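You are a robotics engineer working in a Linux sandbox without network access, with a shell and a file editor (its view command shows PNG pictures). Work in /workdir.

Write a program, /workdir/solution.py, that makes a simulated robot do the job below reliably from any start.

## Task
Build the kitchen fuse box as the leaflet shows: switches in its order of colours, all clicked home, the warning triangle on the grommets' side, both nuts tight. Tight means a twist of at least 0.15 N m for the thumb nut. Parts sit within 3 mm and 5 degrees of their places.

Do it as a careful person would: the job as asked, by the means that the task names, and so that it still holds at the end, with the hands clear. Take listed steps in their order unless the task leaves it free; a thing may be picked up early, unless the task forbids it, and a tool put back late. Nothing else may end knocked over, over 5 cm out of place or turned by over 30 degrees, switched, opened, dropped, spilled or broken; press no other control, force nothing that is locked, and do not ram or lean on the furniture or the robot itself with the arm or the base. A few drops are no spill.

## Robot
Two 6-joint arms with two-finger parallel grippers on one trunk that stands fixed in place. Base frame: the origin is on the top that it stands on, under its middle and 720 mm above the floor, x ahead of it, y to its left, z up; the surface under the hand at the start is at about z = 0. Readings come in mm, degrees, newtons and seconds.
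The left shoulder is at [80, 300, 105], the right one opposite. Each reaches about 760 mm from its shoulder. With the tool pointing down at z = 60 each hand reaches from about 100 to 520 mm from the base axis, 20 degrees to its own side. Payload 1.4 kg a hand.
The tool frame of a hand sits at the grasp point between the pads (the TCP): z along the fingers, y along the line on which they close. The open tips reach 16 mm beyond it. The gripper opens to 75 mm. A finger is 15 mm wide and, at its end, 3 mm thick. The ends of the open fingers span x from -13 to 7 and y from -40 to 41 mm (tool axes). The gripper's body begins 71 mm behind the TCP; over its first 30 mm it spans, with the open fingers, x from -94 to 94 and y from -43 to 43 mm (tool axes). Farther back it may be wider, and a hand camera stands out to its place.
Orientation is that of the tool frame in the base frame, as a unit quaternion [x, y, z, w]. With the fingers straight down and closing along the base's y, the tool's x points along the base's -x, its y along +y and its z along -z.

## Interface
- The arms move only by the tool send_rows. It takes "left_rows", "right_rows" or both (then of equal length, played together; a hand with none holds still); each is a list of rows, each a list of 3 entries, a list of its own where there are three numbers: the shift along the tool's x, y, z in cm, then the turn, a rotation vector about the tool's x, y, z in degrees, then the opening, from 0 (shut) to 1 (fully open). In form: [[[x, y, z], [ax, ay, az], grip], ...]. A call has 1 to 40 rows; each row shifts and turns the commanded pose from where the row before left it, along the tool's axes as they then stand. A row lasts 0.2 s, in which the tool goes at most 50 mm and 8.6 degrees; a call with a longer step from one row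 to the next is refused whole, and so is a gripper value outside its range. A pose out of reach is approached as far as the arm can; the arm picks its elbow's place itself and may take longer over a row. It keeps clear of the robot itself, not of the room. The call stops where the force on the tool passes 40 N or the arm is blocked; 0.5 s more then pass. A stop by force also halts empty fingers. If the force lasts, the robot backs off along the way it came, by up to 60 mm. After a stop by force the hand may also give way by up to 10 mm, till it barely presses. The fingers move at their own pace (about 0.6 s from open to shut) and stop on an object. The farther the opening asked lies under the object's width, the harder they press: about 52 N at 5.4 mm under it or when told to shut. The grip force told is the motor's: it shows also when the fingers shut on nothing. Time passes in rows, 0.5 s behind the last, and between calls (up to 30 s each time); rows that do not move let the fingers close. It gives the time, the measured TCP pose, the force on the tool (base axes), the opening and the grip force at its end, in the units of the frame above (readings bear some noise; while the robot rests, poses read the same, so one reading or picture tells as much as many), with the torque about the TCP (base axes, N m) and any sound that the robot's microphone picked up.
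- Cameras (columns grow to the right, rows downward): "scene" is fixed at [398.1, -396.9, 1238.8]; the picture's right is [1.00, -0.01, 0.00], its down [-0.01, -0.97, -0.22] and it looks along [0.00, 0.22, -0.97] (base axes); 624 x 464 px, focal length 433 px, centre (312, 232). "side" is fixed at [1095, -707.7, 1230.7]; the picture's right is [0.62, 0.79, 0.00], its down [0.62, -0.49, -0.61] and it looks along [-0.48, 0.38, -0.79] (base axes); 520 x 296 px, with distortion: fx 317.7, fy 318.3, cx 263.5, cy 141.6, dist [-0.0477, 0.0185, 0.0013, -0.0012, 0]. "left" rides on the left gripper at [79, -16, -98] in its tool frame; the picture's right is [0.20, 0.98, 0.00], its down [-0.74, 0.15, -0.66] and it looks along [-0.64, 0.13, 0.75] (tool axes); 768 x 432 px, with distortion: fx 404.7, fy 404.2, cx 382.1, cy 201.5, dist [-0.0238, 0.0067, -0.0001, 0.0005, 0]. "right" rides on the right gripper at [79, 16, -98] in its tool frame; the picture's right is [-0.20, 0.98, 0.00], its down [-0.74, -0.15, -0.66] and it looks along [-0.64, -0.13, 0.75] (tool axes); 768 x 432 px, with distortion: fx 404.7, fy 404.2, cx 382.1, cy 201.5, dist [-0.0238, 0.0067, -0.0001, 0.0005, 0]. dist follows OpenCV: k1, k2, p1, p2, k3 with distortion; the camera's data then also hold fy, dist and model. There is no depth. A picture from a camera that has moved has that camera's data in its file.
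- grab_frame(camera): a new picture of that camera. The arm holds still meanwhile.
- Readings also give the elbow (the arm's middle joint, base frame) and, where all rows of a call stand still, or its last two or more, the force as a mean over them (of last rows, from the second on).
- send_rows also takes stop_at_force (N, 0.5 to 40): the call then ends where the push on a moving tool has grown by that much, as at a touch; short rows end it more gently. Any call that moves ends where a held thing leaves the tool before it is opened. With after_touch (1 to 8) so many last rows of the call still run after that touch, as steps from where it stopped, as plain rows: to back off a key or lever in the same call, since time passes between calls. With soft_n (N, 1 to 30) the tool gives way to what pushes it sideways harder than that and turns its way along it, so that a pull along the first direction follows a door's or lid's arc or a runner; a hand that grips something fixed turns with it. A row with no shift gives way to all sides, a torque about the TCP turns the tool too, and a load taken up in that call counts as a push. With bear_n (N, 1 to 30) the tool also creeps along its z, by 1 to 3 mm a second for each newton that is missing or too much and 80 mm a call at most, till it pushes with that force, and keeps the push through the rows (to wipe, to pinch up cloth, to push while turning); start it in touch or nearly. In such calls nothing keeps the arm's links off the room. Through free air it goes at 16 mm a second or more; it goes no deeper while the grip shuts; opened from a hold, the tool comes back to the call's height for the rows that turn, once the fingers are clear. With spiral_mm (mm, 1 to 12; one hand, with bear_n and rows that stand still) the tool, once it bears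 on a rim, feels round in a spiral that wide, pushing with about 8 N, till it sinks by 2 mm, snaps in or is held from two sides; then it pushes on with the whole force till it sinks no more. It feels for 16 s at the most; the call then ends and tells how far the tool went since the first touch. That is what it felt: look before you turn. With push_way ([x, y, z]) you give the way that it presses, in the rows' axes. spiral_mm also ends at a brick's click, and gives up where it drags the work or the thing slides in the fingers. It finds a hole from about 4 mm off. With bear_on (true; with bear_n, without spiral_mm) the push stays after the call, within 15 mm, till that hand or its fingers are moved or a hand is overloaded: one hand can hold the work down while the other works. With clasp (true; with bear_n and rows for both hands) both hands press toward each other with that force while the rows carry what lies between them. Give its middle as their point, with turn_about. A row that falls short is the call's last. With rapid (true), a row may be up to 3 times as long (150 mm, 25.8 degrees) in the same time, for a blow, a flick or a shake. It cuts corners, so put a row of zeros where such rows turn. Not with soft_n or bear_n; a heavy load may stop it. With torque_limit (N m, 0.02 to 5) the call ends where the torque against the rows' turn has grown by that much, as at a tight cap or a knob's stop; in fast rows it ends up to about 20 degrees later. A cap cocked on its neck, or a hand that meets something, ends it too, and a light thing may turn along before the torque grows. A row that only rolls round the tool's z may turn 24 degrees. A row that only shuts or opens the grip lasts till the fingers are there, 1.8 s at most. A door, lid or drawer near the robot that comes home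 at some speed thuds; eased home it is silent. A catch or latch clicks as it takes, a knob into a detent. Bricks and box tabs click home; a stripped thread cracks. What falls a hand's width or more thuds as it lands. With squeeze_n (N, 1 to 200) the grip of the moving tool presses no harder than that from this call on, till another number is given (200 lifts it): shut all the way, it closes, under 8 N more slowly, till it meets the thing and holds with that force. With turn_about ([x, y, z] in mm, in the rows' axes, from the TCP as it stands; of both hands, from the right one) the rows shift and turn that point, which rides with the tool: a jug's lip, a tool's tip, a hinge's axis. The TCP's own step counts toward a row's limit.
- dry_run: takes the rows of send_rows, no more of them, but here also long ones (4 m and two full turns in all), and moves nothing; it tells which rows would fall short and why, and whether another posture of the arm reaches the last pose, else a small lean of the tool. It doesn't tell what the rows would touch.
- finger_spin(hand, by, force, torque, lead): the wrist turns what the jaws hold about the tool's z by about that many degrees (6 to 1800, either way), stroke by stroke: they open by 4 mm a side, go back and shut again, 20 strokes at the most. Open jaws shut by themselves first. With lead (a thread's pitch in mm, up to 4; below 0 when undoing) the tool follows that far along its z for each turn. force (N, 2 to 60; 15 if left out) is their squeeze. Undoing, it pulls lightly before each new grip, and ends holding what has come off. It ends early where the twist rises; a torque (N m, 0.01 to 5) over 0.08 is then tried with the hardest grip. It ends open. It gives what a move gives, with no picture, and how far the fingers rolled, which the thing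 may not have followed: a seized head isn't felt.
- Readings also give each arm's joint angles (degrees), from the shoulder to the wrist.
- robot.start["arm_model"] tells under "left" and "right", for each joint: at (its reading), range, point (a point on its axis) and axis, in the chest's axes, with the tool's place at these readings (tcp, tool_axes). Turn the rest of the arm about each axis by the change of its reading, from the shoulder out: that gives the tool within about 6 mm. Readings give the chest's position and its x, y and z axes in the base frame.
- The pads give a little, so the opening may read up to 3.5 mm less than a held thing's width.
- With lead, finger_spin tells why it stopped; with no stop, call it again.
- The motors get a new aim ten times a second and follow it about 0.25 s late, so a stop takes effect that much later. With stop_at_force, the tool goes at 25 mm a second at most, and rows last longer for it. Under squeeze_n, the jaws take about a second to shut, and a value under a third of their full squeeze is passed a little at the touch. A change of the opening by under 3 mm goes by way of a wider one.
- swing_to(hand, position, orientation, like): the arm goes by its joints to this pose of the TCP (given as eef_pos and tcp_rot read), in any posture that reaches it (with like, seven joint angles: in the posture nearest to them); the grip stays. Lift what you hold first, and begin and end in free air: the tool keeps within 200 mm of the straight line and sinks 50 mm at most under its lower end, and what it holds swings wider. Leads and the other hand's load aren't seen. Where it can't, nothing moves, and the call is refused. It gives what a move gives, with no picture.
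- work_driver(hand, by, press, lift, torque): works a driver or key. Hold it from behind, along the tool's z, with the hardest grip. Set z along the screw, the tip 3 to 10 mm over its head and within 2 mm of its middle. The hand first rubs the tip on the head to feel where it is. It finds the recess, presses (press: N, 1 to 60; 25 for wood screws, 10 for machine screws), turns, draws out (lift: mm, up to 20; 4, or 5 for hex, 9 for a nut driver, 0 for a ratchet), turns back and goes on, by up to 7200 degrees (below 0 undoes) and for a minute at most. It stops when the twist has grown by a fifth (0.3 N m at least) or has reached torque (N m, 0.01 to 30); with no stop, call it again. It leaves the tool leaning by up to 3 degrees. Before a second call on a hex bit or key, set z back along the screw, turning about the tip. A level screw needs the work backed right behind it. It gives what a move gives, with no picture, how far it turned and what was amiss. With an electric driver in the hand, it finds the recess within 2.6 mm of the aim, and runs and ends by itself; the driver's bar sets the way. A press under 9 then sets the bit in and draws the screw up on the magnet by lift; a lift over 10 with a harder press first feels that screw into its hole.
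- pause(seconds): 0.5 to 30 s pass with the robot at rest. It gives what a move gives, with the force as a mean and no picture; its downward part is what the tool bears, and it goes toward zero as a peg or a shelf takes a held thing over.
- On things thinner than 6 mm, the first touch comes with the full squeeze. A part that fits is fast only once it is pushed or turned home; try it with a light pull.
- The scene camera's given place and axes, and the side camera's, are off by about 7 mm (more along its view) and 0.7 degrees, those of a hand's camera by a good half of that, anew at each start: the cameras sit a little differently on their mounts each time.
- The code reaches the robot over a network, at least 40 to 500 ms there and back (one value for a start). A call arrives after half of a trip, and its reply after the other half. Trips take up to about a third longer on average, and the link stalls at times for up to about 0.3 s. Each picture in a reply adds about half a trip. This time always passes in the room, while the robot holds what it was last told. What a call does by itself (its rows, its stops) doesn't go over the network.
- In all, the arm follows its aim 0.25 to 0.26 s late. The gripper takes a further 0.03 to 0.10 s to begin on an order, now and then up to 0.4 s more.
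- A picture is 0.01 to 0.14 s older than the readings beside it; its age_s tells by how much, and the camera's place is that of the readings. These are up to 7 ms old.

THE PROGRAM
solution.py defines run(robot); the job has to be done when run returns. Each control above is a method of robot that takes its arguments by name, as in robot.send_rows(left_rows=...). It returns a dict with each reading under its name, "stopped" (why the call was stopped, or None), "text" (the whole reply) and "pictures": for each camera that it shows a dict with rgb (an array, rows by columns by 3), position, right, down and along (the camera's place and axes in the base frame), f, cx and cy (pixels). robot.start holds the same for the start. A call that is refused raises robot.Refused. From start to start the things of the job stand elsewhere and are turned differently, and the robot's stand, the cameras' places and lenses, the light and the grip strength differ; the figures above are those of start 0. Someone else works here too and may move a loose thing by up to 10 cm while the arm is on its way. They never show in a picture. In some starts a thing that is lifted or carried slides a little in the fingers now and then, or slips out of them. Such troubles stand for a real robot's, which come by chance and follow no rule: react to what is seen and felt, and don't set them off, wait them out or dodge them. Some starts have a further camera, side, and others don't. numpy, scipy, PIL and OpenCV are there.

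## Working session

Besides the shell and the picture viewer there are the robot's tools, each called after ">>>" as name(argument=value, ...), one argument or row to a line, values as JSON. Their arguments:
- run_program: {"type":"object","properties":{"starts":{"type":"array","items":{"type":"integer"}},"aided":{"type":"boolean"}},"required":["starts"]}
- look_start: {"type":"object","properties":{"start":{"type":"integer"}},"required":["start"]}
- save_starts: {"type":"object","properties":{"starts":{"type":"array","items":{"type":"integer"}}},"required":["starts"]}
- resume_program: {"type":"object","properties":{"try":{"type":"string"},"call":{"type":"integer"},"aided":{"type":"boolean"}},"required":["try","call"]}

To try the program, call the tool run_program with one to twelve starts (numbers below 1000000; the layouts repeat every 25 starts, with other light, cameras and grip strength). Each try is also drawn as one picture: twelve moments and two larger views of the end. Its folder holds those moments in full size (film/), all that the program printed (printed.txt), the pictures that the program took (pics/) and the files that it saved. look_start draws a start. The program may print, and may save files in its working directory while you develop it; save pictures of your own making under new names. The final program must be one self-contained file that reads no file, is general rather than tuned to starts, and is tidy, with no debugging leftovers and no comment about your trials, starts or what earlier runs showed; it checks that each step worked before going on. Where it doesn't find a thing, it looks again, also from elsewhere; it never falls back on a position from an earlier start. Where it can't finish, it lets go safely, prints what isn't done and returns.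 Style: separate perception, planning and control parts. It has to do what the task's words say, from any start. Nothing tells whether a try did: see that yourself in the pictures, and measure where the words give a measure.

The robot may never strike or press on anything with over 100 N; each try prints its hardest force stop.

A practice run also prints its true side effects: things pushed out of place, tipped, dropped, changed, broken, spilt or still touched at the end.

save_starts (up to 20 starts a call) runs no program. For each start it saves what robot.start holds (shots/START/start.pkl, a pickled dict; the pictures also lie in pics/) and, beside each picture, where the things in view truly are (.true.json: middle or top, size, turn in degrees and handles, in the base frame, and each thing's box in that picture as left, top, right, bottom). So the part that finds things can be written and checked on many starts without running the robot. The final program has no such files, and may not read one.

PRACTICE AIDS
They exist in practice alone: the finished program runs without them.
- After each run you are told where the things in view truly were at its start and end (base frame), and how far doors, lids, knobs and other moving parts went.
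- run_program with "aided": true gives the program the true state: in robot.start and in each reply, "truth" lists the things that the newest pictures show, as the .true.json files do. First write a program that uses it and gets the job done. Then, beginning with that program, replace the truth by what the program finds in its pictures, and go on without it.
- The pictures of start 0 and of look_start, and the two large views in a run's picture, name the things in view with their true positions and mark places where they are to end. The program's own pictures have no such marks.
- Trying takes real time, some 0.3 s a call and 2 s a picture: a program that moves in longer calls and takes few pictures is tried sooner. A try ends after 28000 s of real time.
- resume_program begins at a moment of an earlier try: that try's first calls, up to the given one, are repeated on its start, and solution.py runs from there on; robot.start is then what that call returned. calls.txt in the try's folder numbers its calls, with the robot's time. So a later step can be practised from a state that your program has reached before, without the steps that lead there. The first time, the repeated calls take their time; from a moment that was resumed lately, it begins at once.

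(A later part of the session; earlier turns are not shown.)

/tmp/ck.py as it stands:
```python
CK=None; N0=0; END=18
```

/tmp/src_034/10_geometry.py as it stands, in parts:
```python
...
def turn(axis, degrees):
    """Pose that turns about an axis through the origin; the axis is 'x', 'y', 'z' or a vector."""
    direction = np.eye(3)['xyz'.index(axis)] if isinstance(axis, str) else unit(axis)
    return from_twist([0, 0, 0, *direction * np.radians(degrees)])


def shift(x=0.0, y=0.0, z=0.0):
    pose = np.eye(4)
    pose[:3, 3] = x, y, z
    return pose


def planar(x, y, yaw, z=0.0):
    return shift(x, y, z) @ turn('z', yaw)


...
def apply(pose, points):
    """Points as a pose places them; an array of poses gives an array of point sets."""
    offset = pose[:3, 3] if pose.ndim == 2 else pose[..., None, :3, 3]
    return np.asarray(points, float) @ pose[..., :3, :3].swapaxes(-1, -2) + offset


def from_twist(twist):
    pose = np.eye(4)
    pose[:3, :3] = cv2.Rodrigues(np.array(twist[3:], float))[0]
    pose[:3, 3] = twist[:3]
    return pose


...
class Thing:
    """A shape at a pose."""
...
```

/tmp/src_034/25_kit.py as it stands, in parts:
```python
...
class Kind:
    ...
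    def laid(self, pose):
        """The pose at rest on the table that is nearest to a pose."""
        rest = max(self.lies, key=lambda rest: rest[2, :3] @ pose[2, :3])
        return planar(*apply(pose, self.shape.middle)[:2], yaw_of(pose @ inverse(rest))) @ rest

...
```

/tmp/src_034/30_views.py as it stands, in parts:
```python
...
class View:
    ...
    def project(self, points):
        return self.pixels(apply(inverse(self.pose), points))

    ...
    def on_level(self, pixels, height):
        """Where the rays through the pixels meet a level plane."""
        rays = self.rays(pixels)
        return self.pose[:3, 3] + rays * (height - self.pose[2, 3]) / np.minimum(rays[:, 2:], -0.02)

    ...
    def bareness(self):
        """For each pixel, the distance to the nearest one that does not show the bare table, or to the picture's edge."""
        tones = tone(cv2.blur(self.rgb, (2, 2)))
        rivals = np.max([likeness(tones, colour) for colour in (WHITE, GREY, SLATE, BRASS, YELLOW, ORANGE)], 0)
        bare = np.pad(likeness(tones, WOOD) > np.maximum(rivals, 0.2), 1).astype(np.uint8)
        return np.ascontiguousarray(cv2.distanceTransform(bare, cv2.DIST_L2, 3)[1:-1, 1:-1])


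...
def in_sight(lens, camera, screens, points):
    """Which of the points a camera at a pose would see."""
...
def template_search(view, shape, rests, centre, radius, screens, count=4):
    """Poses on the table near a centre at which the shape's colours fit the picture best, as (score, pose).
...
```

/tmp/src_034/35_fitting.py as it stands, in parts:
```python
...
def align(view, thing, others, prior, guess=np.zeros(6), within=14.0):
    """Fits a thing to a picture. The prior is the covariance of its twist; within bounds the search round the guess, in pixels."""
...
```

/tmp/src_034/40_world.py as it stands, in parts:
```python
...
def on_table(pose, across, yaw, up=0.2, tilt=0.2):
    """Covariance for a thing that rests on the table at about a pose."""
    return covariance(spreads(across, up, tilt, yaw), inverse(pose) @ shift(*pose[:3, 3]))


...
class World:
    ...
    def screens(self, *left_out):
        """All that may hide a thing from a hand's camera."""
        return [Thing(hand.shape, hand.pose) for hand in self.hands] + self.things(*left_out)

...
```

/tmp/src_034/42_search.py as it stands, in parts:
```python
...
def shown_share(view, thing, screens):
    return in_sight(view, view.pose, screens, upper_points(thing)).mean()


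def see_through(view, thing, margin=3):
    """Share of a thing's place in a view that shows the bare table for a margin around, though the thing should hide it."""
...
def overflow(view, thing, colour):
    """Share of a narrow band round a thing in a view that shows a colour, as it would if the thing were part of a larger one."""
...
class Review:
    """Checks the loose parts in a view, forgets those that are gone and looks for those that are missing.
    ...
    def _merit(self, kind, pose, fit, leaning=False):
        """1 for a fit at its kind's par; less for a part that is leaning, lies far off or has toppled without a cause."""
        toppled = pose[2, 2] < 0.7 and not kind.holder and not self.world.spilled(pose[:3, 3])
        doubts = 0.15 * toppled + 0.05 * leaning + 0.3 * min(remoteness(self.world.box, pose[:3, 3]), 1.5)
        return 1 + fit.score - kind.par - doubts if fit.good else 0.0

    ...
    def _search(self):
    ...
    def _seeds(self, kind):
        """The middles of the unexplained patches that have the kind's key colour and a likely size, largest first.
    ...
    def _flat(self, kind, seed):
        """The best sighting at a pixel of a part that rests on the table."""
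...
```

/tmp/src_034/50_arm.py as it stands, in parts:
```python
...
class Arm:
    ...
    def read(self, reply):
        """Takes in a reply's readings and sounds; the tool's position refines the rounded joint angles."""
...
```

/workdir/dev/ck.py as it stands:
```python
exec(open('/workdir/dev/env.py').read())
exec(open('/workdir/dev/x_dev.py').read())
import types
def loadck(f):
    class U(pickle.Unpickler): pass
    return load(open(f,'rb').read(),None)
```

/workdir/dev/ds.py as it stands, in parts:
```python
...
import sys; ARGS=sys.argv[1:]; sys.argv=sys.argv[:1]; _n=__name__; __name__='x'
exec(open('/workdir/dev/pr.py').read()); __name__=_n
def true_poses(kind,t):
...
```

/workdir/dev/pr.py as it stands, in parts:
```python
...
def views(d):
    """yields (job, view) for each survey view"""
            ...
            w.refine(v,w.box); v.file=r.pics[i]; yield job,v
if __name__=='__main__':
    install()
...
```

```bash
cd /workdir; ls runs/034_start34/pics/*.png | sed 's/.*\///' | sort -n | tr '\n' ' ' | tail -c 900; echo; sed -n '843,847p;900,906p' runs/034_start34/calls.txt | cut -c1-150; sed -n 388,425p runs/034_start34/trace.txt | cut -c1-170 | grep -v target; cat src/35_fitting.py | sed -n 1,140p
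```

```text
right.png 693_right.png 700_right.png 705_right.png 708_right.png 711_right.png 712_scene.png 716_right.png 719_right.png 722_right.png 725_right.png 728_right.png 731_right.png 734_right.png 737_right.png 740_right.png 743_right.png 751_right.png 753_right.png 765_right.png 768_right.png 771_right.png 806_right.png 841_right.png 876_right.png 904_right.png 907_right.png 908_scene.png 912_right.png 913_scene.png 916_right.png 917_scene.png 920_right.png 921_scene.png 924_right.png 925_scene.png 928_right.png 931_right.png 934_right.png 938_right.png 941_right.png 944_right.png 947_right.png 948_scene.png 951_right.png 952_scene.png 955_right.png 958_right.png 961_right.png 964_right.png 967_right.png 974_right.png 976_right.png 988_right.png 991_right.png 994_right.png 1029_right.png 1064_right.png 1100_right.png 1103_right.png 1106_right.png 1114_right.png 1116_right.png 1126_right.png 
843 1893.1 s send_rows
844 1894.1 s swing_to
845 1894.3 s grab_frame
846 1899.7 s grab_frame
847 1901.1 s send_rows
900 2040.0 s send_rows
901 2041.0 s swing_to
902 2041.2 s grab_frame
903 2046.0 s send_rows
904 2047.0 s swing_to
905 2047.2 s grab_frame
906 2049.1 s send_rows
  [647 t=1448] take thumb nut [ 239. -526.    8.] right slant 11 width 24.4 play 0.0 at [-2.19  0.   21.69]
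    [650 t=1455] fit fuse box cover edges 0.85 of 38, colours 0.99 [-0.13  0.45  0.16  0.02  0.04 -0.02]  est-true [-0.9 -0.  -1.4] yaw 0.1 tilt 0
    [650 t=1455] fit thumb nut edges 0.66 of 82, colours 0.84 [ 0.75 -1.32 -2.15 -0.   -0.   -0.49]  
    [653 t=1460] fit fuse box cover edges 0.98 of 19, colours 1.00 [ 0.22  0.02  0.07  0.   -0.03 -0.02] BAD est-true [-1.  -0.2 -1.7] yaw -0.0 tilt 0
    [653 t=1460] fit thumb nut edges 0.02 of 84, colours 0.00 [ 1.58 -0.9   0.75 -0.05 -0.01 -0.23] BAD 
    [653 t=1460] FORGET thumb nut [ 238. -526.    8.] 1.15
Trying again, as the thumb nut is not seen where it was.
  [653 t=1460] survey 7 ['thumb nut']
    [658 t=1467] ADD thumb nut [ 288. -555.    9.] [0.  1.  0.1] 0.92 LEAN 
    [661 t=1474] FORGET thumb nut [ 288. -555.    9.] 0.92
    [661 t=1474] ADD thumb nut [ 288. -555.   10.] [-0.   0.8 -0.6] 1.00 LEAN 
    [664 t=1482] fit fuse box cover edges 0.74 of 389, colours 0.95 [-0.31 -0.19 -0.3   0.1  -0.03 -0.03]  est-true [-0.9  0.3 -1.9] yaw -0.0 tilt 0
    [664 t=1482] fit thumb nut edges 0.27 of 87, colours 0.26 [-0.32  1.73  0.19 -7.32 -8.22 -1.24] BAD 
    [664 t=1482] FORGET thumb nut [ 288. -557.    6.] 0.80
    [667 t=1488] ADD thumb nut [ 286. -553.    8.] [0. 0. 1.] 0.99  
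    [673 t=1501] fit fuse box cover edges 0.89 of 300, colours 0.99 [ 0.17 -0.59  0.23 -0.06  0.01  0.04]  est-true [-1.3  0.3 -1.8] yaw -0.0 tilt 0
  [676 t=1507] surveyed, missing [] wall 1903 robot 1697
  [676 t=1507] take thumb nut [ 286. -553.    8.] right slant 11 width 24.4 play 0.0 at [ 2.06  0.75 21.69]
    [679 t=1516] fit thumb nut edges 0.53 of 82, colours 0.65 [-0.61 -0.91 -0.25 -0.07  0.02  0.66]  
    [679 t=1516] FORGET thumb nut [ 286. -554.    8.] 0.99
    [679 t=1516] ADD thumb nut [ 283. -556.    8.] [-0.1  1.   0.2] 0.90 LEAN 
Trying again, as the thumb nut is not seen where it was.
  [679 t=1516] take thumb nut [ 165. -450.    8.] right slant 11 width 24.4 play 0.0 at [ 0.38  2.16 21.69]
    [682 t=1525] fit thumb nut edges 0.60 of 84, colours 0.73 [ 0.44 -0.49 -0.63  0.11 -0.03 -0.47]  
    [682 t=1525] fit thumb nut edges 0.24 of 77, colours 0.51 [-2.08 -3.37 -0.52 -1.29 -7.12 -4.79] BAD 
    [682 t=1525] FORGET thumb nut [ 282. -556.    7.] 0.90
    [682 t=1525] ADD thumb nut [ 285. -553.    8.] [0. 0. 1.] 0.91  
    [685 t=1532] fit thumb nut edges 0.56 of 82, colours 0.74 [-0.22 -1.28 -0.47  0.17 -0.09 -0.35]  
    settled 0.70 [685 t=1532] off  F [0.9, -0.6, 0.1] w 37.0 []
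    settled 0.62 [686 t=1535] off  F [0.8, -1.1, 0.8] w 37.0 []
  [687 t=1536] width 23.3

# ======================================================================================================
# Perception: fitting shapes to pictures
# ======================================================================================================


class Fit:
    """A thing's pose as a picture shows it: the twist from the expected pose, and how sure that is."""

    def __init__(self, twist, information, support, cover, size):
        self.twist, self.information, self.support, self.cover, self.size = twist, information, support, cover, size

    @property
    def score(self):
        return self.support + self.cover

    @property
    def good(self):
        return self.size >= 20 and self.support > 0.27 and self.cover > 0.5 and self.score > 0.93

    def __repr__(self):
        return f'edges {self.support:.2f} of {self.size}, colours {self.cover:.2f}'


NO_FIT = Fit(np.zeros(6), np.zeros((6, 6)), 0.0, 0.0, 0)


def pixel_grid(view, thing, count):
    """About so many pixel places, in rows and columns, over where a thing shows."""
    pixels = view.project(apply(thing.pose, thing.shape.corners))
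    low = np.clip(pixels.min(0), 2, view.size - 5)
    high = np.clip(pixels.max(0), low + 1, view.size - 3)
    step = max(1.0, np.sqrt(np.prod(high - low) / count))
    return np.stack(np.meshgrid(np.arange(low[0], high[0], step), np.arange(low[1], high[1], step)), -1)


def colour_cover(view, thing, others):
    """Share of the thing's visible faces that show its colours, small faces counting for more."""
    grid = pixel_grid(view, thing, 1500)
    rays = view.rays(grid)
    _, colour, normal, owner = cast([thing] + others, view.pose[:3, 3], rays)
    own = owner == 0
    if own.sum() < 10:
        return 0.0
    seen = tone(view.sample(grid)).reshape(-1, 3)[own]
    misfit = colour_misfit(seen, tone(shaded(colour[own], normal[own])), sheen(colour, normal, rays)[own])
    agrees = np.exp(-(misfit / 10) ** 2) * np.where(colour_misfit(seen, tone(WOOD)) + 1 < misfit, 0.2, 1)
    labels = np.unique(colour[own], axis=0, return_inverse=True)[1]
    weights = np.bincount(labels)[labels] ** -0.5
    return float(weights @ agrees / weights.sum())


def preference(view, thing, rival, others):
    """How much better a thing suits the picture than a rival does, from -1 to 1, where their colours differ."""
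    grid = pixel_grid(view, thing, 6000)
    seen, rays = tone(view.sample(grid)).reshape(-1, 3), view.rays(grid)
    first, second = (cast([candidate] + others, view.pose[:3, 3], rays) for candidate in (thing, rival))
    differ = np.abs(first[1] - second[1]).max(1) > 40
    misfits = [np.minimum(colour_misfit(seen[differ], tone(shaded(colour[differ], normal[differ]))), 4) for _, colour, normal, _ in (first, second)]
    return float((misfits[1] - misfits[0]).sum() / 4 / (differ.sum() + 20))


def descend(view, outline, relative, twist, stiffness, spreads):
    """Gauss-Newton steps toward the edges in the picture, held back by a prior on the twist."""
    worth = 40 / (40 + len(outline)) / 0.5 ** 2
    for spread in spreads:
        pose = relative @ from_twist(twist)
        way, trust = outline.match(outline.misses(view, pose), spread)
        slopes = outline.slopes(view, pose)
        weighted = slopes * (trust * worth / spread ** 2)[:, None]
        information = weighted.T @ slopes
        twist = twist + np.linalg.solve(information + stiffness, weighted.T @ way - stiffness @ twist)
    return twist, information


def align(view, thing, others, prior, guess=np.zeros(6), within=14.0):
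    """Fits a thing to a picture. The prior is the covariance of its twist; within bounds the search round the guess, in pixels."""
    relative = inverse(view.pose) @ thing.pose
    stiffness = np.linalg.inv(prior)
    guessed = Thing(thing.shape, thing.pose @ from_twist(guess))
    outline = Outline(view, guessed, others, 4, 120)
    if len(outline) < 10:
        return NO_FIT
    slopes = outline.slopes(view, relative)
    search = np.linalg.inv(stiffness + slopes.T @ slopes / len(outline) / within ** 2)
    blur = float(np.sqrt(np.mean(((slopes @ search) * slopes).sum(1))))
    twist = guess
    if blur > 0.8:
        outline = Outline(view, guessed, others, min(3 * blur + 4, 36), 150)
        slopes = outline.slopes(view, relative)
        coarse = float(np.clip(blur / 3, 1.2, 3))
        kernel = np.exp(-0.5 * ((outline.offsets[:, None] - np.arange(-outline.reach, outline.reach + 1)[:, None]) / coarse) ** 2)
        table = np.minimum((outline.fit[:, None] * kernel).max(2), 0.5) * outline.weight[:, None]
        table[:, [0, -1]] = 0
        draws = np.random.default_rng(0).normal(size=(3000, 6)) * np.linspace(0, 1.5, 3000)[:, None]
        twists = draws @ np.linalg.cholesky(search).T
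        misses = twists @ slopes.T
        cells = np.clip(np.rint(misses).astype(int) + outline.reach, 0, 2 * outline.reach)
        scores = table[np.arange(len(outline)), cells].sum(1) / outline.weight.sum() - 0.001 * (draws ** 2).sum(1)
        results = []
        for _ in range(5):
            best = scores.argmax()
            scores[np.sqrt(((misses - misses[best]) ** 2).mean(1)) < coarse] = -1
            twist = descend(view, outline, relative, guess + twists[best], stiffness, coarse * np.array([1.3, 1, 1, 0.7]))[0]
            twist = descend(view, outline, relative, twist, stiffness, (1.2, 1))[0]
            support = outline.support(outline.misses(view, relative @ from_twist(twist)))
            results.append((support - 0.004 * twist @ stiffness @ twist, twist))
        twist = max(results, key=lambda result: result[0])[1]
    outline = Outline(view, Thing(thing.shape, thing.pose @ from_twist(twist)), others, 5)
    if len(outline) < 10:
        return NO_FIT
    twist, information = descend(view, outline, relative, twist, stiffness, (1.6, 1.2, 1, 1))
    support = outline.support(outline.misses(view, relative @ from_twist(twist)))
    cover = colour_cover(view, Thing(thing.shape, thing.pose @ from_twist(twist)), others)
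    return Fit(twist, information, support, cover, len(outline))


def spreads(across, up, tilt, yaw):
    """Standard deviations of a twist, from mm and degrees."""
    return np.r_[across, across, up, np.radians([tilt, tilt, yaw])]


def covariance(spread, axes=np.eye(4)):
    """Covariance of a twist in a thing's frame, from standard deviations about a pose that is given in that frame."""
    return adjoint(axes) @ np.diag(np.square(spread)) @ adjoint(axes).T


class Belief:
    """Joint uncertainty of all estimates: a Kalman filter over blocks of six numbers.

    Each block has an owner with a method correct(change) that holds the estimate itself.
    """

    def __init__(self):
        self.covariance = np.zeros((0, 0))
        self.slots = {}

    def reset(self, owner, spread):
        """Makes the owner's error independent of all others."""
        if owner not in self.slots:
```

```bash
cd /workdir; python3 - <<'E'
import cv2,numpy as np
a=[cv2.imread(f'runs/034_start34/pics/{n}_right.png') for n in (907,964)]
cv2.imwrite('view/n34.png',np.vstack(a))
E
```

```text
(no output)
```

View /workdir/view/n34.png

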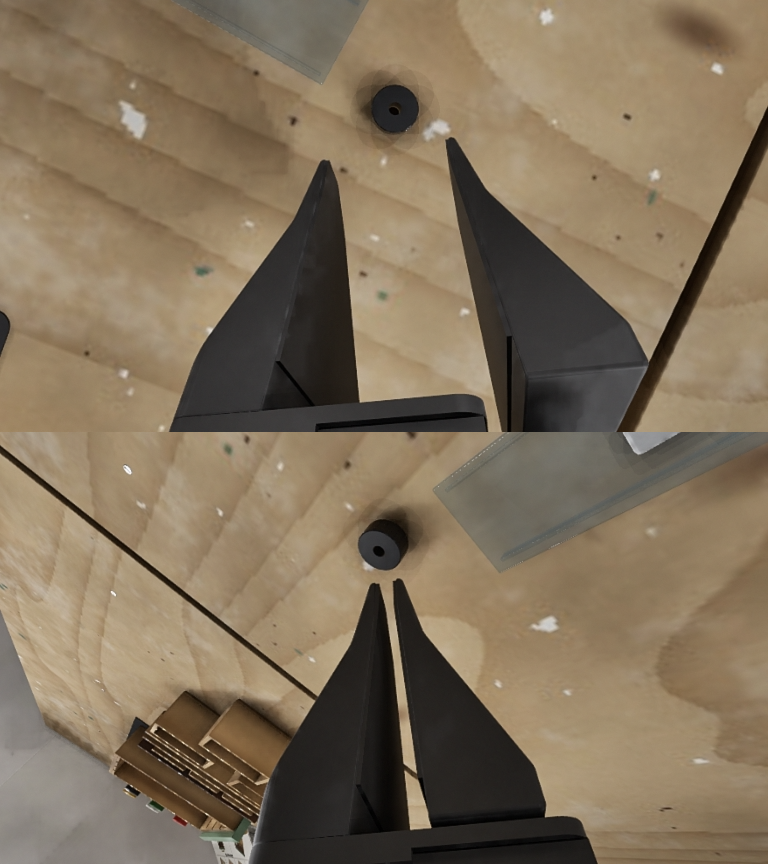

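```bash
cd /workdir; grep -n "def nut_shape" -A8 src/20_models.py; sed -n 1,25p src/20_models.py; grep -h "fit thumb nut" runs/034_*/trace.txt | head -0; for d in runs/034_*; do echo $d $(grep -A3 "take thumb nut" $d/trace.txt | grep "fit thumb nut" | sed 's/.*edges \([0-9.]*\) of [0-9]*, colours \([0-9.]*\).*/\1,\2/' | tr '\n' ' '); done; grep -h "surveyed" runs/034_*/trace.txt | grep -v "missing \[\]" | cut -c1-150; cat src/46_looking.py
```

```text
134:def nut_shape():
135-    return Shape([cylinder((0, 0), 12.45, (4.9, NUT_HEIGHT), BLACK, sides=20), cylinder((0, 0), 8.1, (0, 4.9), BLACK),
136-                  cylinder((0, 0), 3.3, (NUT_HEIGHT, NUT_HEIGHT + 0.1), PITCH_BLACK)], 2)
137-
138-
139-def window_shape():
140-    return Shape([block(both(94.6), both(27.1), (4.5, 6.7), GLASS), block(both(19.2), both(5.1), (6.7, 17.5), GREY)])
141-
142-

# ======================================================================================================
# Models of the parts and of the hand
#
# A part's origin is the middle of its underside. In the box's frame x runs along the rail, from the
# main switch to the last breaker, and y points from the grommets to the bars.
# ======================================================================================================

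WOOD = (190, 155, 120)
PALE_WOOD = (228, 192, 142)
DARK_WOOD = (135, 108, 84)
BROWN = (95, 70, 38)
SHADOW = (38, 27, 18)
WHITE = (250, 240, 236)
GREY = (190, 186, 191)
STEEL = (105, 102, 104)
SLATE = (88, 86, 94)
BLACK = (48, 46, 47)
PITCH_BLACK = (12, 11, 11)
GLASS = (143, 127, 110)
NICKEL = (170, 160, 150)
BRASS = (152, 113, 54)
COPPER = (135, 66, 33)
TEAL = (55, 155, 162)
RED = (215, 48, 42)
runs/034_start25 0.65,0.79 0.66,0.79 0.67,0.78 0.61,0.77
runs/034_start27 0.60,0.85 0.59,0.82
runs/034_start29 0.73,0.85 0.60,0.78 0.66,0.81
runs/034_start30
runs/034_start31 0.64,0.84 0.66,0.78 0.63,0.76 0.66,0.83
runs/034_start32 0.62,0.84 0.64,0.78 0.76,0.82
runs/034_start34 0.66,0.84 0.53,0.65 0.60,0.73 0.24,0.51 0.66,0.72 0.57,0.71 0.54,0.69
runs/034_start36 0.68,0.82 0.62,0.76 0.42,0.42 0.72,0.81 0.66,0.77
runs/034_start39 0.69,0.82 0.56,0.76 0.68,0.78 0.63,0.76
runs/034_start42 0.71,0.79 0.65,0.78 0.60,0.75
runs/034_start46 0.71,0.85 0.74,0.87 0.67,0.80
runs/034_start53 0.60,0.84 0.68,0.80 0.66,0.78
  [98 t=231] surveyed, missing ['comb holder'] wall 357 robot 238
  [158 t=450] surveyed, missing ['busbar comb'] wall 541 robot 406
  [87 t=214] surveyed, missing ['comb holder'] wall 342 robot 218
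  [152 t=396] surveyed, missing ['busbar comb', 'clear window', 'comb holder'] wall 519 robot 393
  [471 t=1042] surveyed, missing ['clear window'] wall 1361 robot 1176

# ======================================================================================================
# Planning: where to look from
# ======================================================================================================

GAZES = unit([[0, -0.22, 1], [-0.5, -0.2, 1], [0.5, -0.2, 1]])
ATTITUDES = np.array([turn('z', heading) @ turn('y', pitch) @ turn('x', roll) @ DOWN for heading in range(0, 360, 20)
                      for pitch in range(-60, 49, 12) for roll in (-24, -12, 0, 12, 24)])


def viewpoints(hand, opening, space, things, points, distance, near, used=(), headroom=85):
    """Postures, best first, from which the hand's camera sees the points from about a distance.

    They lie close to a given posture and not behind the robot, keep the fingers high and the camera off the places used.
    """
    attitude, gaze, factors = (a.ravel() for a in np.meshgrid(range(len(ATTITUDES)), range(len(GAZES)), [0.7, 0.85, 1, 1.2, 1.5, 2]))
    cameras = (ATTITUDES @ hand.camera.local)[attitude]
    rays = np.einsum('nij,nj->ni', cameras[:, :3, :3], GAZES[gaze])
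    cameras[:, :3, 3] = points.mean(0) - rays * (distance * factors)[:, None]
    tools = cameras @ inverse(hand.camera.local)
    costs = strain(hand, tools, opening) + 4 * np.abs(np.log(factors)) + 1.5 * (gaze > 0) + 5 * (1 + rays[:, 2]) + 9 * np.maximum(rays[:, 2] + 0.75, 0)
    costs += (np.maximum(headroom + 16 - tools[:, 2, 3], 0) / 15) ** 2
    for place in used:
        costs += 8 * np.exp(-(np.linalg.norm(cameras[:, :3, 3] - place, axis=1) / 130) ** 2)
    alive = np.flatnonzero(np.isfinite(costs))
    joints = hand.readings_for(tools[alive])
    costs = costs[alive] + swept(hand, joints, near) / 130 + np.where(np.abs(joints[:, 0]) > 105, np.inf, 0)
    order = np.argsort(costs)[:500]
    costs[order] += crowding(space.clearance(tools[alive[order]], hand_hull(opening, 8)) - 10, 18)
    options = []
    for index in sorted(order, key=costs.__getitem__)[:50]:
        if np.isinf(costs[index]) or (options and costs[index] > min(options)[0] + 1.5):
            break
        screens = things + [Thing(hand_shape(opening), tools[alive[index]])] + hand.links(joints[index])
        hidden = 1 - in_sight(hand.lens, cameras[alive[index]], screens, points).mean()
        options.append((costs[index] + 9 * hidden, index))
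    return [joints[index] for _, index in sorted(options)]
```

```bash
cd /workdir; export OMP_NUM_THREADS=1 OPENBLAS_NUM_THREADS=1; grep -l "missing \['busbar comb'\]" runs/034_*/trace.txt; cat > /tmp/w46b.py <<'E'
src=open('/workdir/dev/pr.py').read(); exec(src[:src.index("if __name__")])
d=sys.argv[1]; name=sys.argv[2]; k=0; W=[]; out=[]
last=int(glob.glob(d+'/ck_0_*')[0][:-4].split('_')[-1])
for job,v in views(d):
    if hasattr(v,'file'):
        w=job.world; kind=next(k for k in w.kinds if k.name==name); t=next(t for t in D['r'].seen if t['name']==name)
        pose=planar(*t['centre'][:2],t['turn'] if 'turn' in t else t['yaw'])@kind.rests[0]
        th=Thing(kind.shape,pose); sh=shown_share(v,th,w.screens()); dist=np.linalg.norm(th.middle-v.pose[:3,3])
        if sh>0.3 and dist<600:
            f=align(v,th,w.screens(),on_table(pose,8,5,4,2))
            R=Review.__new__(Review); R.world,R.view,R.witnesses,R.origin,R.confirmed,R.doubted,R.wanted=w,v,W,v.pose[:3,3],[],{},[]
            R._search(); seeds=R._seeds(kind); kp=v.project(apply(pose,kind.key_point))
            near=[s for s in seeds if np.linalg.norm(s-kp)<40]
            p2=kind.laid(pose@from_twist(f.twist)); t2=Thing(kind.shape,p2)
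            res=[R._flat(kind,s) for s in near]
            print(v.file[-14:],f'share {sh:.2f} dist {dist:.0f}',f,'merit %.2f'%R._merit(kind,pose,f),'seeds',len(seeds),len(near),[r and round(r.score,2) for r in res],'overflow %.2f'%overflow(v,t2,kind.key),'see %.2f'%see_through(v,t2),
                  'wit %.2f'%max(see_through(x,t2,np.linalg.norm(t2.middle-x.pose[:3,3])/(40 if x.camera.parent else 280)) for x in W),v.gains)
        if D['r'].n>=last-1: break
    W.append(v)
E
python3 /tmp/w46b.py /workdir/runs/034_start46 "clear window" & python3 /tmp/w46b.py /workdir/runs/034_start46 "busbar comb" > /tmp/o2.txt; wait; cat /tmp/o2.txt; sed -n 1,61p runs/034_start46/trace.txt | grep -v "fit \|target" | cut -c1-150
```

```text
runs/034_start36/trace.txt
/071_right.png share 1.00 dist 421 edges 0.93 of 305, colours 0.99 merit 1.32 seeds 1 0 [] overflow 0.00 see 0.00 wit 0.00 [1.28 1.24 1.21]
/074_right.png share 0.97 dist 425 edges 0.93 of 242, colours 1.00 merit 1.32 seeds 4 0 [] overflow 0.05 see 0.00 wit 0.00 [1.35 1.31 1.28]
/078_right.png share 0.62 dist 333 edges 0.92 of 176, colours 0.99 merit 1.31 seeds 2 0 [] overflow 0.23 see 0.00 wit 0.00 [1.29 1.24 1.21]
s/120_left.png share 1.00 dist 566 edges 0.81 of 303, colours 0.96 merit 1.17 seeds 2 0 [] overflow 0.01 see 0.00 wit 0.00 [1.3  1.22 1.19]
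/137_right.png share 0.97 dist 286 edges 0.82 of 284, colours 0.99 merit 1.22 seeds 1 0 [] overflow 0.00 see 0.00 wit 0.00 [1.25 1.21 1.17]
/140_right.png share 0.44 dist 371 edges 0.80 of 146, colours 0.92 merit 1.12 seeds 4 0 [] overflow 0.00 see 0.00 wit 0.00 [1.41 1.36 1.33]
/147_right.png share 0.35 dist 486 edges 0.97 of 124, colours 1.00 merit 1.36 seeds 1 0 [] overflow 0.00 see 0.00 wit 0.00 [1.31 1.26 1.23]
/151_right.png share 1.00 dist 471 edges 0.96 of 197, colours 1.00 merit 1.36 seeds 4 0 [] overflow 0.00 see 0.00 wit 0.00 [1.35 1.3  1.26]
/154_right.png share 1.00 dist 408 edges 0.93 of 303, colours 1.00 merit 1.33 seeds 4 0 [] overflow 0.00 see 0.00 wit 0.00 [1.23 1.18 1.14]
s/088_left.png share 1.00 dist 335 edges 0.26 of 220, colours 0.52 merit 0.00 seeds 1 1 [None] overflow 0.08 see 0.00 wit 0.60 [1.48 1.4  1.37]
s/092_left.png share 0.50 dist 529 edges 0.19 of 127, colours 0.62 merit 0.00 seeds 1 0 [] overflow 0.62 see 0.04 wit 0.37 [1.25 1.18 1.16]
s/120_left.png share 0.86 dist 341 edges 0.24 of 183, colours 0.48 merit 0.00 seeds 4 1 [None] overflow 0.18 see 0.00 wit 0.67 [1.3  1.22 1.19]
s/160_left.png share 1.00 dist 224 edges 0.24 of 205, colours 0.49 merit 0.00 seeds 2 1 [None] overflow 0.08 see 0.02 wit 0.60 [1.41 1.33 1.28]
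  [17 t=38] calibrated [-1.32 -0.52 -0.37 -1.37 -0.89  2.79] [344.24 113.23   1.25] -89.8
  [30 t=68] calibrated [-0.32  0.44 -0.9  -0.47  0.63  2.14] [334.03 120.78   1.25] -90.0
  [33 t=78] survey 36 ['blue neutral bar', 'green earth bar', 'cable grommet', 'red main switch', 'surge protector base']
    [37 t=85] ADD blue breaker [304. 290.  40.] [0. 0. 1.] 1.28  est-true [ 0.8 -2.8 -1.2] yaw 0.1 tilt 0
    [37 t=85] ADD red main switch [392. 557.  40.] [0. 0. 1.] 1.14  est-true [-0.1 -2.1 -1.2] yaw 0.5 tilt 0
    [37 t=85] ADD yellow breaker [348. 481.  40.] [0. 0. 1.] 1.12  est-true [-0.6 -3.  -1.2] yaw 0.3 tilt 0
    [37 t=85] ADD purple breaker [353. 399.  40.] [0. 0. 1.] 1.10  est-true [ 0.5 -2.6 -1.2] yaw 0.6 tilt 0
    [37 t=85] ADD green breaker [364. 443.  40.] [0. 0. 1.] 1.03  est-true [-0.2 -2.4 -1.2] yaw 0.2 tilt 0
    [37 t=85] ADD orange breaker [349. 348.  40.] [0. 0. 1.] 1.02  est-true [ 0.2 -3.  -1.3] yaw 0.3 tilt 0
    [37 t=85] ADD surge protector base [256. 534.  28.] [0. 0. 1.] 1.08  est-true [-0.9 -3.7 -0.5] yaw 0.9 tilt 0
    [40 t=104] ADD surge cartridge [188. 554.  12.] [0. 0. 1.] 1.54  est-true [-0.5  0.2  0. ] yaw -0.3 tilt 0
    [43 t=116] ADD black leakage switch [589. 488.  40.] [0. 0. 1.] 1.29  est-true [-1.2 -1.5 -1.2] yaw 0.2 tilt 0
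    [51 t=137] ADD fuse box cover [ 562. -226.   34.] [0. 0. 1.] 1.34  est-true [ 5.7 -5.6 -0.2] yaw 0.9 tilt 0
    [57 t=152] ADD thumb nut [ 183. -231.    8.] [0. 0. 1.] 1.16  
    [60 t=159] ADD cable grommet [106. -35.  10.] [0. 0. 1.] 1.37  est-true [-1.3 -0.8  0.2] yaw 0.9 tilt 0
    [60 t=159] ADD cable grommet [ 139. -131.   10.] [0. 0. 1.] 1.35  est-true [-1.8 -1.3  0.2] yaw -0.9 tilt 0
    [60 t=159] ADD thumb nut [171. -62.   8.] [0. 0. 1.] 1.33  
    [63 t=166] ADD green earth bar [175. 136.  11.] [0. 0. 1.] 1.09  est-true [-1.4 -0.1 -0.8] yaw 0.2 tilt 0
    [71 t=188] ADD blue neutral bar [152. 375.  11.] [0. 0. 1.] 1.41  est-true [-1.3 -3.6 -0.9] yaw -0.0 tilt 0
    [141 t=371] ADD busbar comb [135. 706.  13.] [0. 0. 1.] 0.93  est-true [ 70.5 572.4   7.8] yaw 57.7 tilt 90
    [144 t=377] FORGET busbar comb [135. 706.  13.] 0.93
  [152 t=396] surveyed, missing ['busbar comb', 'clear window', 'comb holder'] wall 519 robot 393
```

```bash
cd /workdir; python3 - <<'E'
import cv2,numpy as np
a=[cv2.imread(f'runs/034_start46/pics/{n}.png') for n in ('137_right','071_right','160_left','088_left')]
cv2.imwrite('view/w46.png',np.vstack([np.hstack(a[:2]),np.hstack(a[2:])]))
E
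sed -n 25,40p src/20_models.py; grep -n "def comb_shape" -A22 src/20_models.py; grep -n "comb" runs/034_start46/trace.txt | grep -v " fit " | cut -c1-170 | head -30;  grep -n "comb" runs/034_start36/trace.txt | grep -v " fit " | cut -c1-170 | head
```

```text
RED = (215, 48, 42)
ORANGE = (262, 132, 50)
YELLOW = (262, 200, 55)
GREEN = (85, 165, 88)
DEEP_GREEN = (52, 120, 54)
BLUE = (60, 103, 205)
DEEP_BLUE = (34, 72, 165)
PURPLE = (126, 73, 180)
PALETTE = (WOOD, BRASS, COPPER, WHITE, GREY, SLATE, BLACK, TEAL, RED, ORANGE, YELLOW, GREEN, DEEP_GREEN, BLUE, DEEP_BLUE, PURPLE)

FLOOR = 15.0
RAIL = 18.6
WALL_TOP = 36.0
POCKETS = ((-25.0, 64.0), (55.0, 64.0))
NOTCHES = ((-55.0, -83.5), (0.0, -83.5))
STUDS = ((-85.0, 64.0), (85.0, -64.0))
114:def comb_shape():
115-    tooth = np.array([(-3, 8.8), (3, 8.8), (3, 1.8), (1.1, 0), (-1.1, 0), (-3, 1.8)])
116-    teeth = [prism('y', tooth + (18 * (i - 2.5), 0), *both(0.7), COPPER) for i in range(6)]
117-    return Shape([block(both(52.7), both(4.6), (8.8, 13.5), SLATE), block(both(9.8), both(4.8), (13.5, 25.6), SLATE)] + teeth, 2)
118-
119-
120-def cover_shape():
121-    top, inner = (COVER_TOP - 2, COVER_TOP), (90.2, 23.8)
122-    solids = [prism('z', [(-58, -78), (-25.5, -78), (-41.8, -49)], COVER_TOP, COVER_TOP + 0.1, YELLOW)]
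123-    solids += [cylinder(centre, 4, (COVER_TOP, COVER_TOP + 0.1), STEEL) for centre in STUDS]
124-    for side in (-1, 1):
125-        solids += [block(both(104.8), (side * inner[1], side * 85), top, WHITE),
126-                   block((side * inner[0], side * 104.8), both(inner[1]), top, WHITE),
127-                   block(both(104.8), (side * 82.5, side * 85), (0, top[0]), WHITE),
128-                   block((side * 102.3, side * 104.8), both(85), (0, top[0]), WHITE),
129-                   block(both(93.6), (side * inner[1], side * 27.2), (COVER_TOP, COLLAR_TOP), WHITE),
130-                   block((side * inner[0], side * 93.6), both(inner[1]), (COVER_TOP, COLLAR_TOP), WHITE)]
131-    return Shape(solids, 4)
132-
133-
134-def nut_shape():
135-    return Shape([cylinder((0, 0), 12.45, (4.9, NUT_HEIGHT), BLACK, sides=20), cylinder((0, 0), 8.1, (0, 4.9), BLACK),
136-                  cylinder((0, 0), 3.3, (NUT_HEIGHT, NUT_HEIGHT + 0.1), PITCH_BLACK)], 2)
55:    [141 t=371] ADD busbar comb [135. 706.  13.] [0. 0. 1.] 0.93  est-true [ 70.5 572.4   7.8] yaw 57.7 tilt 90
58:    [144 t=377] FORGET busbar comb [135. 706.  13.] 0.93
61:  [152 t=396] surveyed, missing ['busbar comb', 'clear window', 'comb holder'] wall 519 robot 393
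108:    [199 t=486] ADD busbar comb [ 62. 132.   5.] [0. 1. 0.] 1.19  est-true [-3.1 -2.3 -0.2] yaw -0.7 tilt 90
179:    [324 t=728] ADD comb holder [276. 382.   6.] [0. 0. 1.] 1.02  
361:[615 t=1383] === seat 12 busbar comb wall 1774 robot 1538
362:  [615 t=1383] take busbar comb [ 62. 132.   5.] left slant 90 width 13.5 play 0.0 at [27.   12.4   6.75]
372:  [636 t=1430] take busbar comb [ 190. -159.    5.] right slant 58 width 19.6 play 0.0 at [ 0.   13.56 27.29]
410:Trying again, as the busbar comb does not go in.
415:  [735 t=1609] take busbar comb [ 290. -403.    5.] right slant 58 width 19.6 play 0.0 at [ 0.   12.4  29.39]
428:  [766 t=1668] SEATED busbar comb False [-0.71  1.08 -0.19  0.9   0.   -0.54]
430:  [769 t=1674] MISS busbar comb False True [-1.48 -0.05 -0.77 -0.04  0.09  0.04]
28:    [65 t=173] ADD comb holder [273. 393.   6.] [0. 0. 1.] 1.48  
61:  [158 t=450] surveyed, missing ['busbar comb'] wall 541 robot 406
74:  PART comb holder [277. 397.   6.] 1.48 True 
135:    [240 t=639] ADD busbar comb [184. 119.   5.] [0. 1. 0.] 1.22  est-true [-0.6 13.8 -0.2] yaw -0.6 tilt 90
309:[525 t=1286] === seat 12 busbar comb wall 1570 robot 1375
310:  [528 t=1298] take busbar comb [184. 117.   5.] right slant 58 width 19.6 play 0.0 at [ 0.   13.56 27.29]
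323:  [561 t=1366] SEATED busbar comb False [-0.07 -0.15  0.45 -0.38 -0.07 -0.37]
325:  [564 t=1371] MISS busbar comb False True [-0.3  -0.4   0.36  0.02 -1.03 -0.86]
```

View /workdir/view/w46.png

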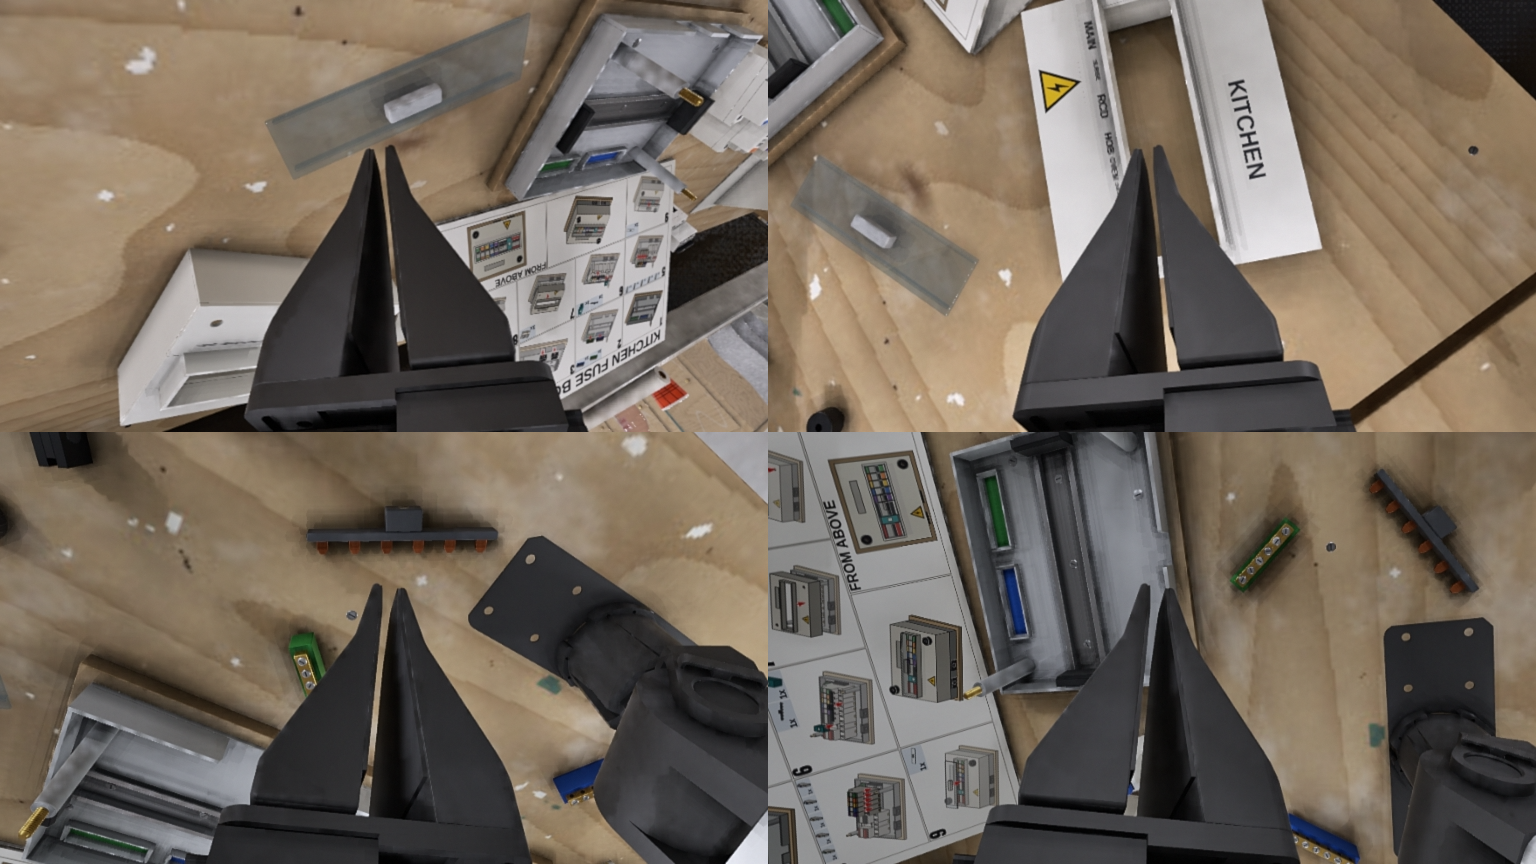

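```bash
cd /workdir; export OMP_NUM_THREADS=1 OPENBLAS_NUM_THREADS=1; cat > /tmp/w46c.py <<'E'
src=open('/workdir/dev/pr.py').read(); exec(src[:src.index("if __name__")])
d=sys.argv[1]; name=sys.argv[2]; k=0; W=[]; out=[]
last=int(glob.glob(d+'/ck_0_*')[0][:-4].split('_')[-1])
for job,v in views(d):
    if hasattr(v,'file'):
        w=job.world; kind=next(k for k in w.kinds if k.name==name); t=next(t for t in D['r'].seen if t['name']==name)
        c=np.array(t['centre'],float); kp=v.project(c); dist=np.linalg.norm(c-v.pose[:3,3])
        if dist<500 and in_sight(v,v.pose,w.screens(),c[None]+[0,0,5])[0]:
            R=Review.__new__(Review); R.world,R.view,R.witnesses,R.origin,R.confirmed,R.doubted,R.wanted=w,v,W,v.pose[:3,3],[],{},[]
            R._search(); like=R.likes[kind.key]
            count, labels = cv2.connectedComponents((R.open & (like > 0.45) & (like > 0.7 * R.best)).astype(np.uint8))
            areas = np.bincount(labels.ravel(), R.areas.ravel()); x,y=(kp/3).astype(int)
            l=np.unique(labels[max(y-4,0):y+5,max(x-4,0):x+5]); print(v.file[-14:],round(dist),'areas',[round(areas[i]/kind.key_area,1) for i in l if i],'open',R.open[y,x],v.rgb[int(kp[1]),int(kp[0])])
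            for rest in kind.rests:
                anchor=apply(rest,kind.key_point); poses=[turn('z', yaw) @ shift(*-anchor[:2]) @ rest for yaw in range(0,360,12)]
                for s,p in template_search(v,kind.shape,poses,v.on_level(kp,anchor[2])[0,:2],24,w.screens(),1):
                    f=align(v,Thing(kind.shape,p),w.screens(),on_table(p,4,5,2,1)); p2=kind.laid(p@from_twist(f.twist)); t2=Thing(kind.shape,p2)
                    print('    tpl %.2f'%s,f,'merit %.2f'%R._merit(kind,p2,f),'overflow %.2f'%overflow(v,t2,kind.key),'see %.2f'%see_through(v,t2),t2.middle,
                      'wit',np.round([see_through(x,t2,np.linalg.norm(t2.middle-x.pose[:3,3])/(40 if x.camera.parent else 280)) for x in W],2)[[0]],
                      max(see_through(x,t2,np.linalg.norm(t2.middle-x.pose[:3,3])/40) for x in W[1:]))
        if D['r'].n>=last-1: break
    W.append(v)
E
python3 /tmp/w46c.py /workdir/runs/034_start46 "clear window" >/tmp/o1.txt & python3 /tmp/w46c.py /workdir/runs/034_start36 "busbar comb" >/tmp/o3.txt & python3 /tmp/w46c.py /workdir/runs/034_start46 "busbar comb" > /tmp/o2.txt; wait; cat /tmp/o[123].txt; nproc
```

```text
/071_right.png 420 areas [np.float64(16.7)] open True [203.35 195.35 200.41]
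    tpl 0.44 edges 0.93 of 305, colours 0.99 merit 1.32 overflow 0.00 see 0.00 [ 311.44 -125.8     6.5 ] wit [0.] 0.0
/074_right.png 423 areas [np.float64(17.6)] open True [204.01 198.64 204.1 ]
    tpl 0.45 edges 0.92 of 242, colours 1.00 merit 1.32 overflow 0.03 see 0.00 [ 313.19 -125.18    6.5 ] wit [0.] 0.0
/078_right.png 331 areas [np.float64(7.6)] open True [235.42 228.74 232.45]
    tpl 0.37 edges 0.91 of 179, colours 0.99 merit 1.30 overflow 0.24 see 0.00 [ 313.25 -128.05    6.5 ] wit [0.] 0.0
/137_right.png 284 areas [np.float64(9.2)] open True [152.93 143.63 141.48]
    tpl 0.45 edges 0.82 of 284, colours 0.99 merit 1.22 overflow 0.00 see 0.00 [ 315.7  -126.19    6.5 ] wit [0.] 0.0
/151_right.png 469 areas [np.float64(9.1)] open True [224.83 216.23 219.97]
    tpl 0.44 edges 0.96 of 197, colours 1.00 merit 1.36 overflow 0.00 see 0.00 [ 313.15 -128.03    6.5 ] wit [0.] 0.0
/154_right.png 406 areas [np.float64(6.5)] open True [208.27 201.11 203.05]
    tpl 0.44 edges 0.94 of 303, colours 1.00 merit 1.33 overflow 0.00 see 0.00 [ 313.83 -129.13    6.5 ] wit [0.] 0.0
s/088_left.png 343 areas [np.float64(0.6)] open True [66.51 65.98 69.92]
    tpl 0.42 edges 0.22 of 211, colours 0.50 merit 0.00 overflow 0.08 see 0.00 [ 72.47 130.06  12.8 ] wit [0.48] 0.0
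    tpl 0.63 edges 0.58 of 322, colours 0.90 merit 1.26 overflow 0.00 see 0.00 [ 66.05 129.58   4.8 ] wit [0.53] 0.0
s/120_left.png 348 areas [np.float64(0.3)] open True [48.14 47.65 52.15]
    tpl 0.36 edges 0.21 of 173, colours 0.48 merit 0.00 overflow 0.18 see 0.00 [ 65.5  131.59  12.8 ] wit [0.67] 0.0
    tpl 0.50 edges 0.61 of 240, colours 0.83 merit 1.22 overflow 0.11 see 0.00 [ 65.69 130.6    4.8 ] wit [0.52] 0.0
s/160_left.png 232 areas [np.float64(0.4)] open True [64.99 65.05 70.66]
    tpl 0.38 edges 0.20 of 205, colours 0.50 merit 0.00 overflow 0.08 see 0.01 [ 69.61 127.31  12.8 ] wit [0.66] 0.0
    tpl 0.58 edges 0.61 of 280, colours 0.91 merit 1.29 overflow 0.00 see 0.00 [ 67.02 128.9    4.8 ] wit [0.52] 0.0
/105_right.png 470 areas [np.float64(0.2), np.float64(0.1)] open True [25.52 21.88 16.71]
    tpl 0.37 edges 0.31 of 245, colours 0.50 merit 0.00 overflow 0.05 see 0.02 [187.35 113.37  12.8 ] wit [0.3] 0.08661417322834646
    tpl 0.48 edges 0.76 of 277, colours 0.79 merit 1.32 overflow 0.00 see 0.01 [189.57 116.36   4.8 ] wit [0.43] 0.07658643326039387
s/149_left.png 396 areas [np.float64(0.5)] open True [ 99.58  97.16 102.16]
    tpl 0.36 edges 0.22 of 196, colours 0.51 merit 0.00 overflow 0.08 see 0.00 [187.98 109.16  12.8 ] wit [0.3] 0.06349206349206349
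    tpl 0.50 edges 0.53 of 301, colours 0.95 merit 1.27 overflow 0.00 see 0.00 [183.7  108.21   4.8 ] wit [0.33] 0.014814814814814815
s/184_left.png 274 areas [np.float64(0.3)] open True [96.77 89.79 92.11]
    tpl 0.33 edges 0.13 of 163, colours 0.54 merit 0.00 overflow 0.09 see 0.09 [189.9  140.79  12.8 ] wit [0.47] 0.23255813953488372
    tpl 0.44 edges 0.39 of 325, colours 0.91 merit 1.07 overflow 0.00 see 0.00 [181.77 105.24   4.8 ] wit [0.3] 0.0027472527472527475
1
```

```bash
cd /workdir; export OMP_NUM_THREADS=1 OPENBLAS_NUM_THREADS=1; cat > /tmp/w46d.py <<'E'
src=open('/workdir/dev/pr.py').read(); exec(src[:src.index("if __name__")])
rows=[]
for d,c in (('034_start46',[66,129.6,5]),('034_start36',[184,108,5])):
    for job,v in views('/workdir/runs/'+d):
        x,y=v.project(np.array(c,float)); print(x,y); X,Y=int(x),int(y)
        a=np.clip(v.rgb[Y-35:Y+35,X-35:X+35],0,255).astype(np.uint8)[:,:,::-1]; b=np.repeat(np.clip(v.bareness[Y-35:Y+35,X-35:X+35]*60,0,255).astype(np.uint8)[...,None],3,2)
        im=cv2.resize(np.hstack([a,b]),None,fx=6,fy=6,interpolation=cv2.INTER_NEAREST)
        for o in (0,420): cv2.circle(im,(int((x-X+35.5)*6)+o,int((y-Y+35.5)*6)),4,(0,0,255),-1)
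        rows.append(im); break
cv2.imwrite('/workdir/view/c46.png',np.vstack(rows))
E
python3 /tmp/w46d.py
```

```text
381.43529040789576 128.6793069048303
369.5555745856947 237.8179017451049
```

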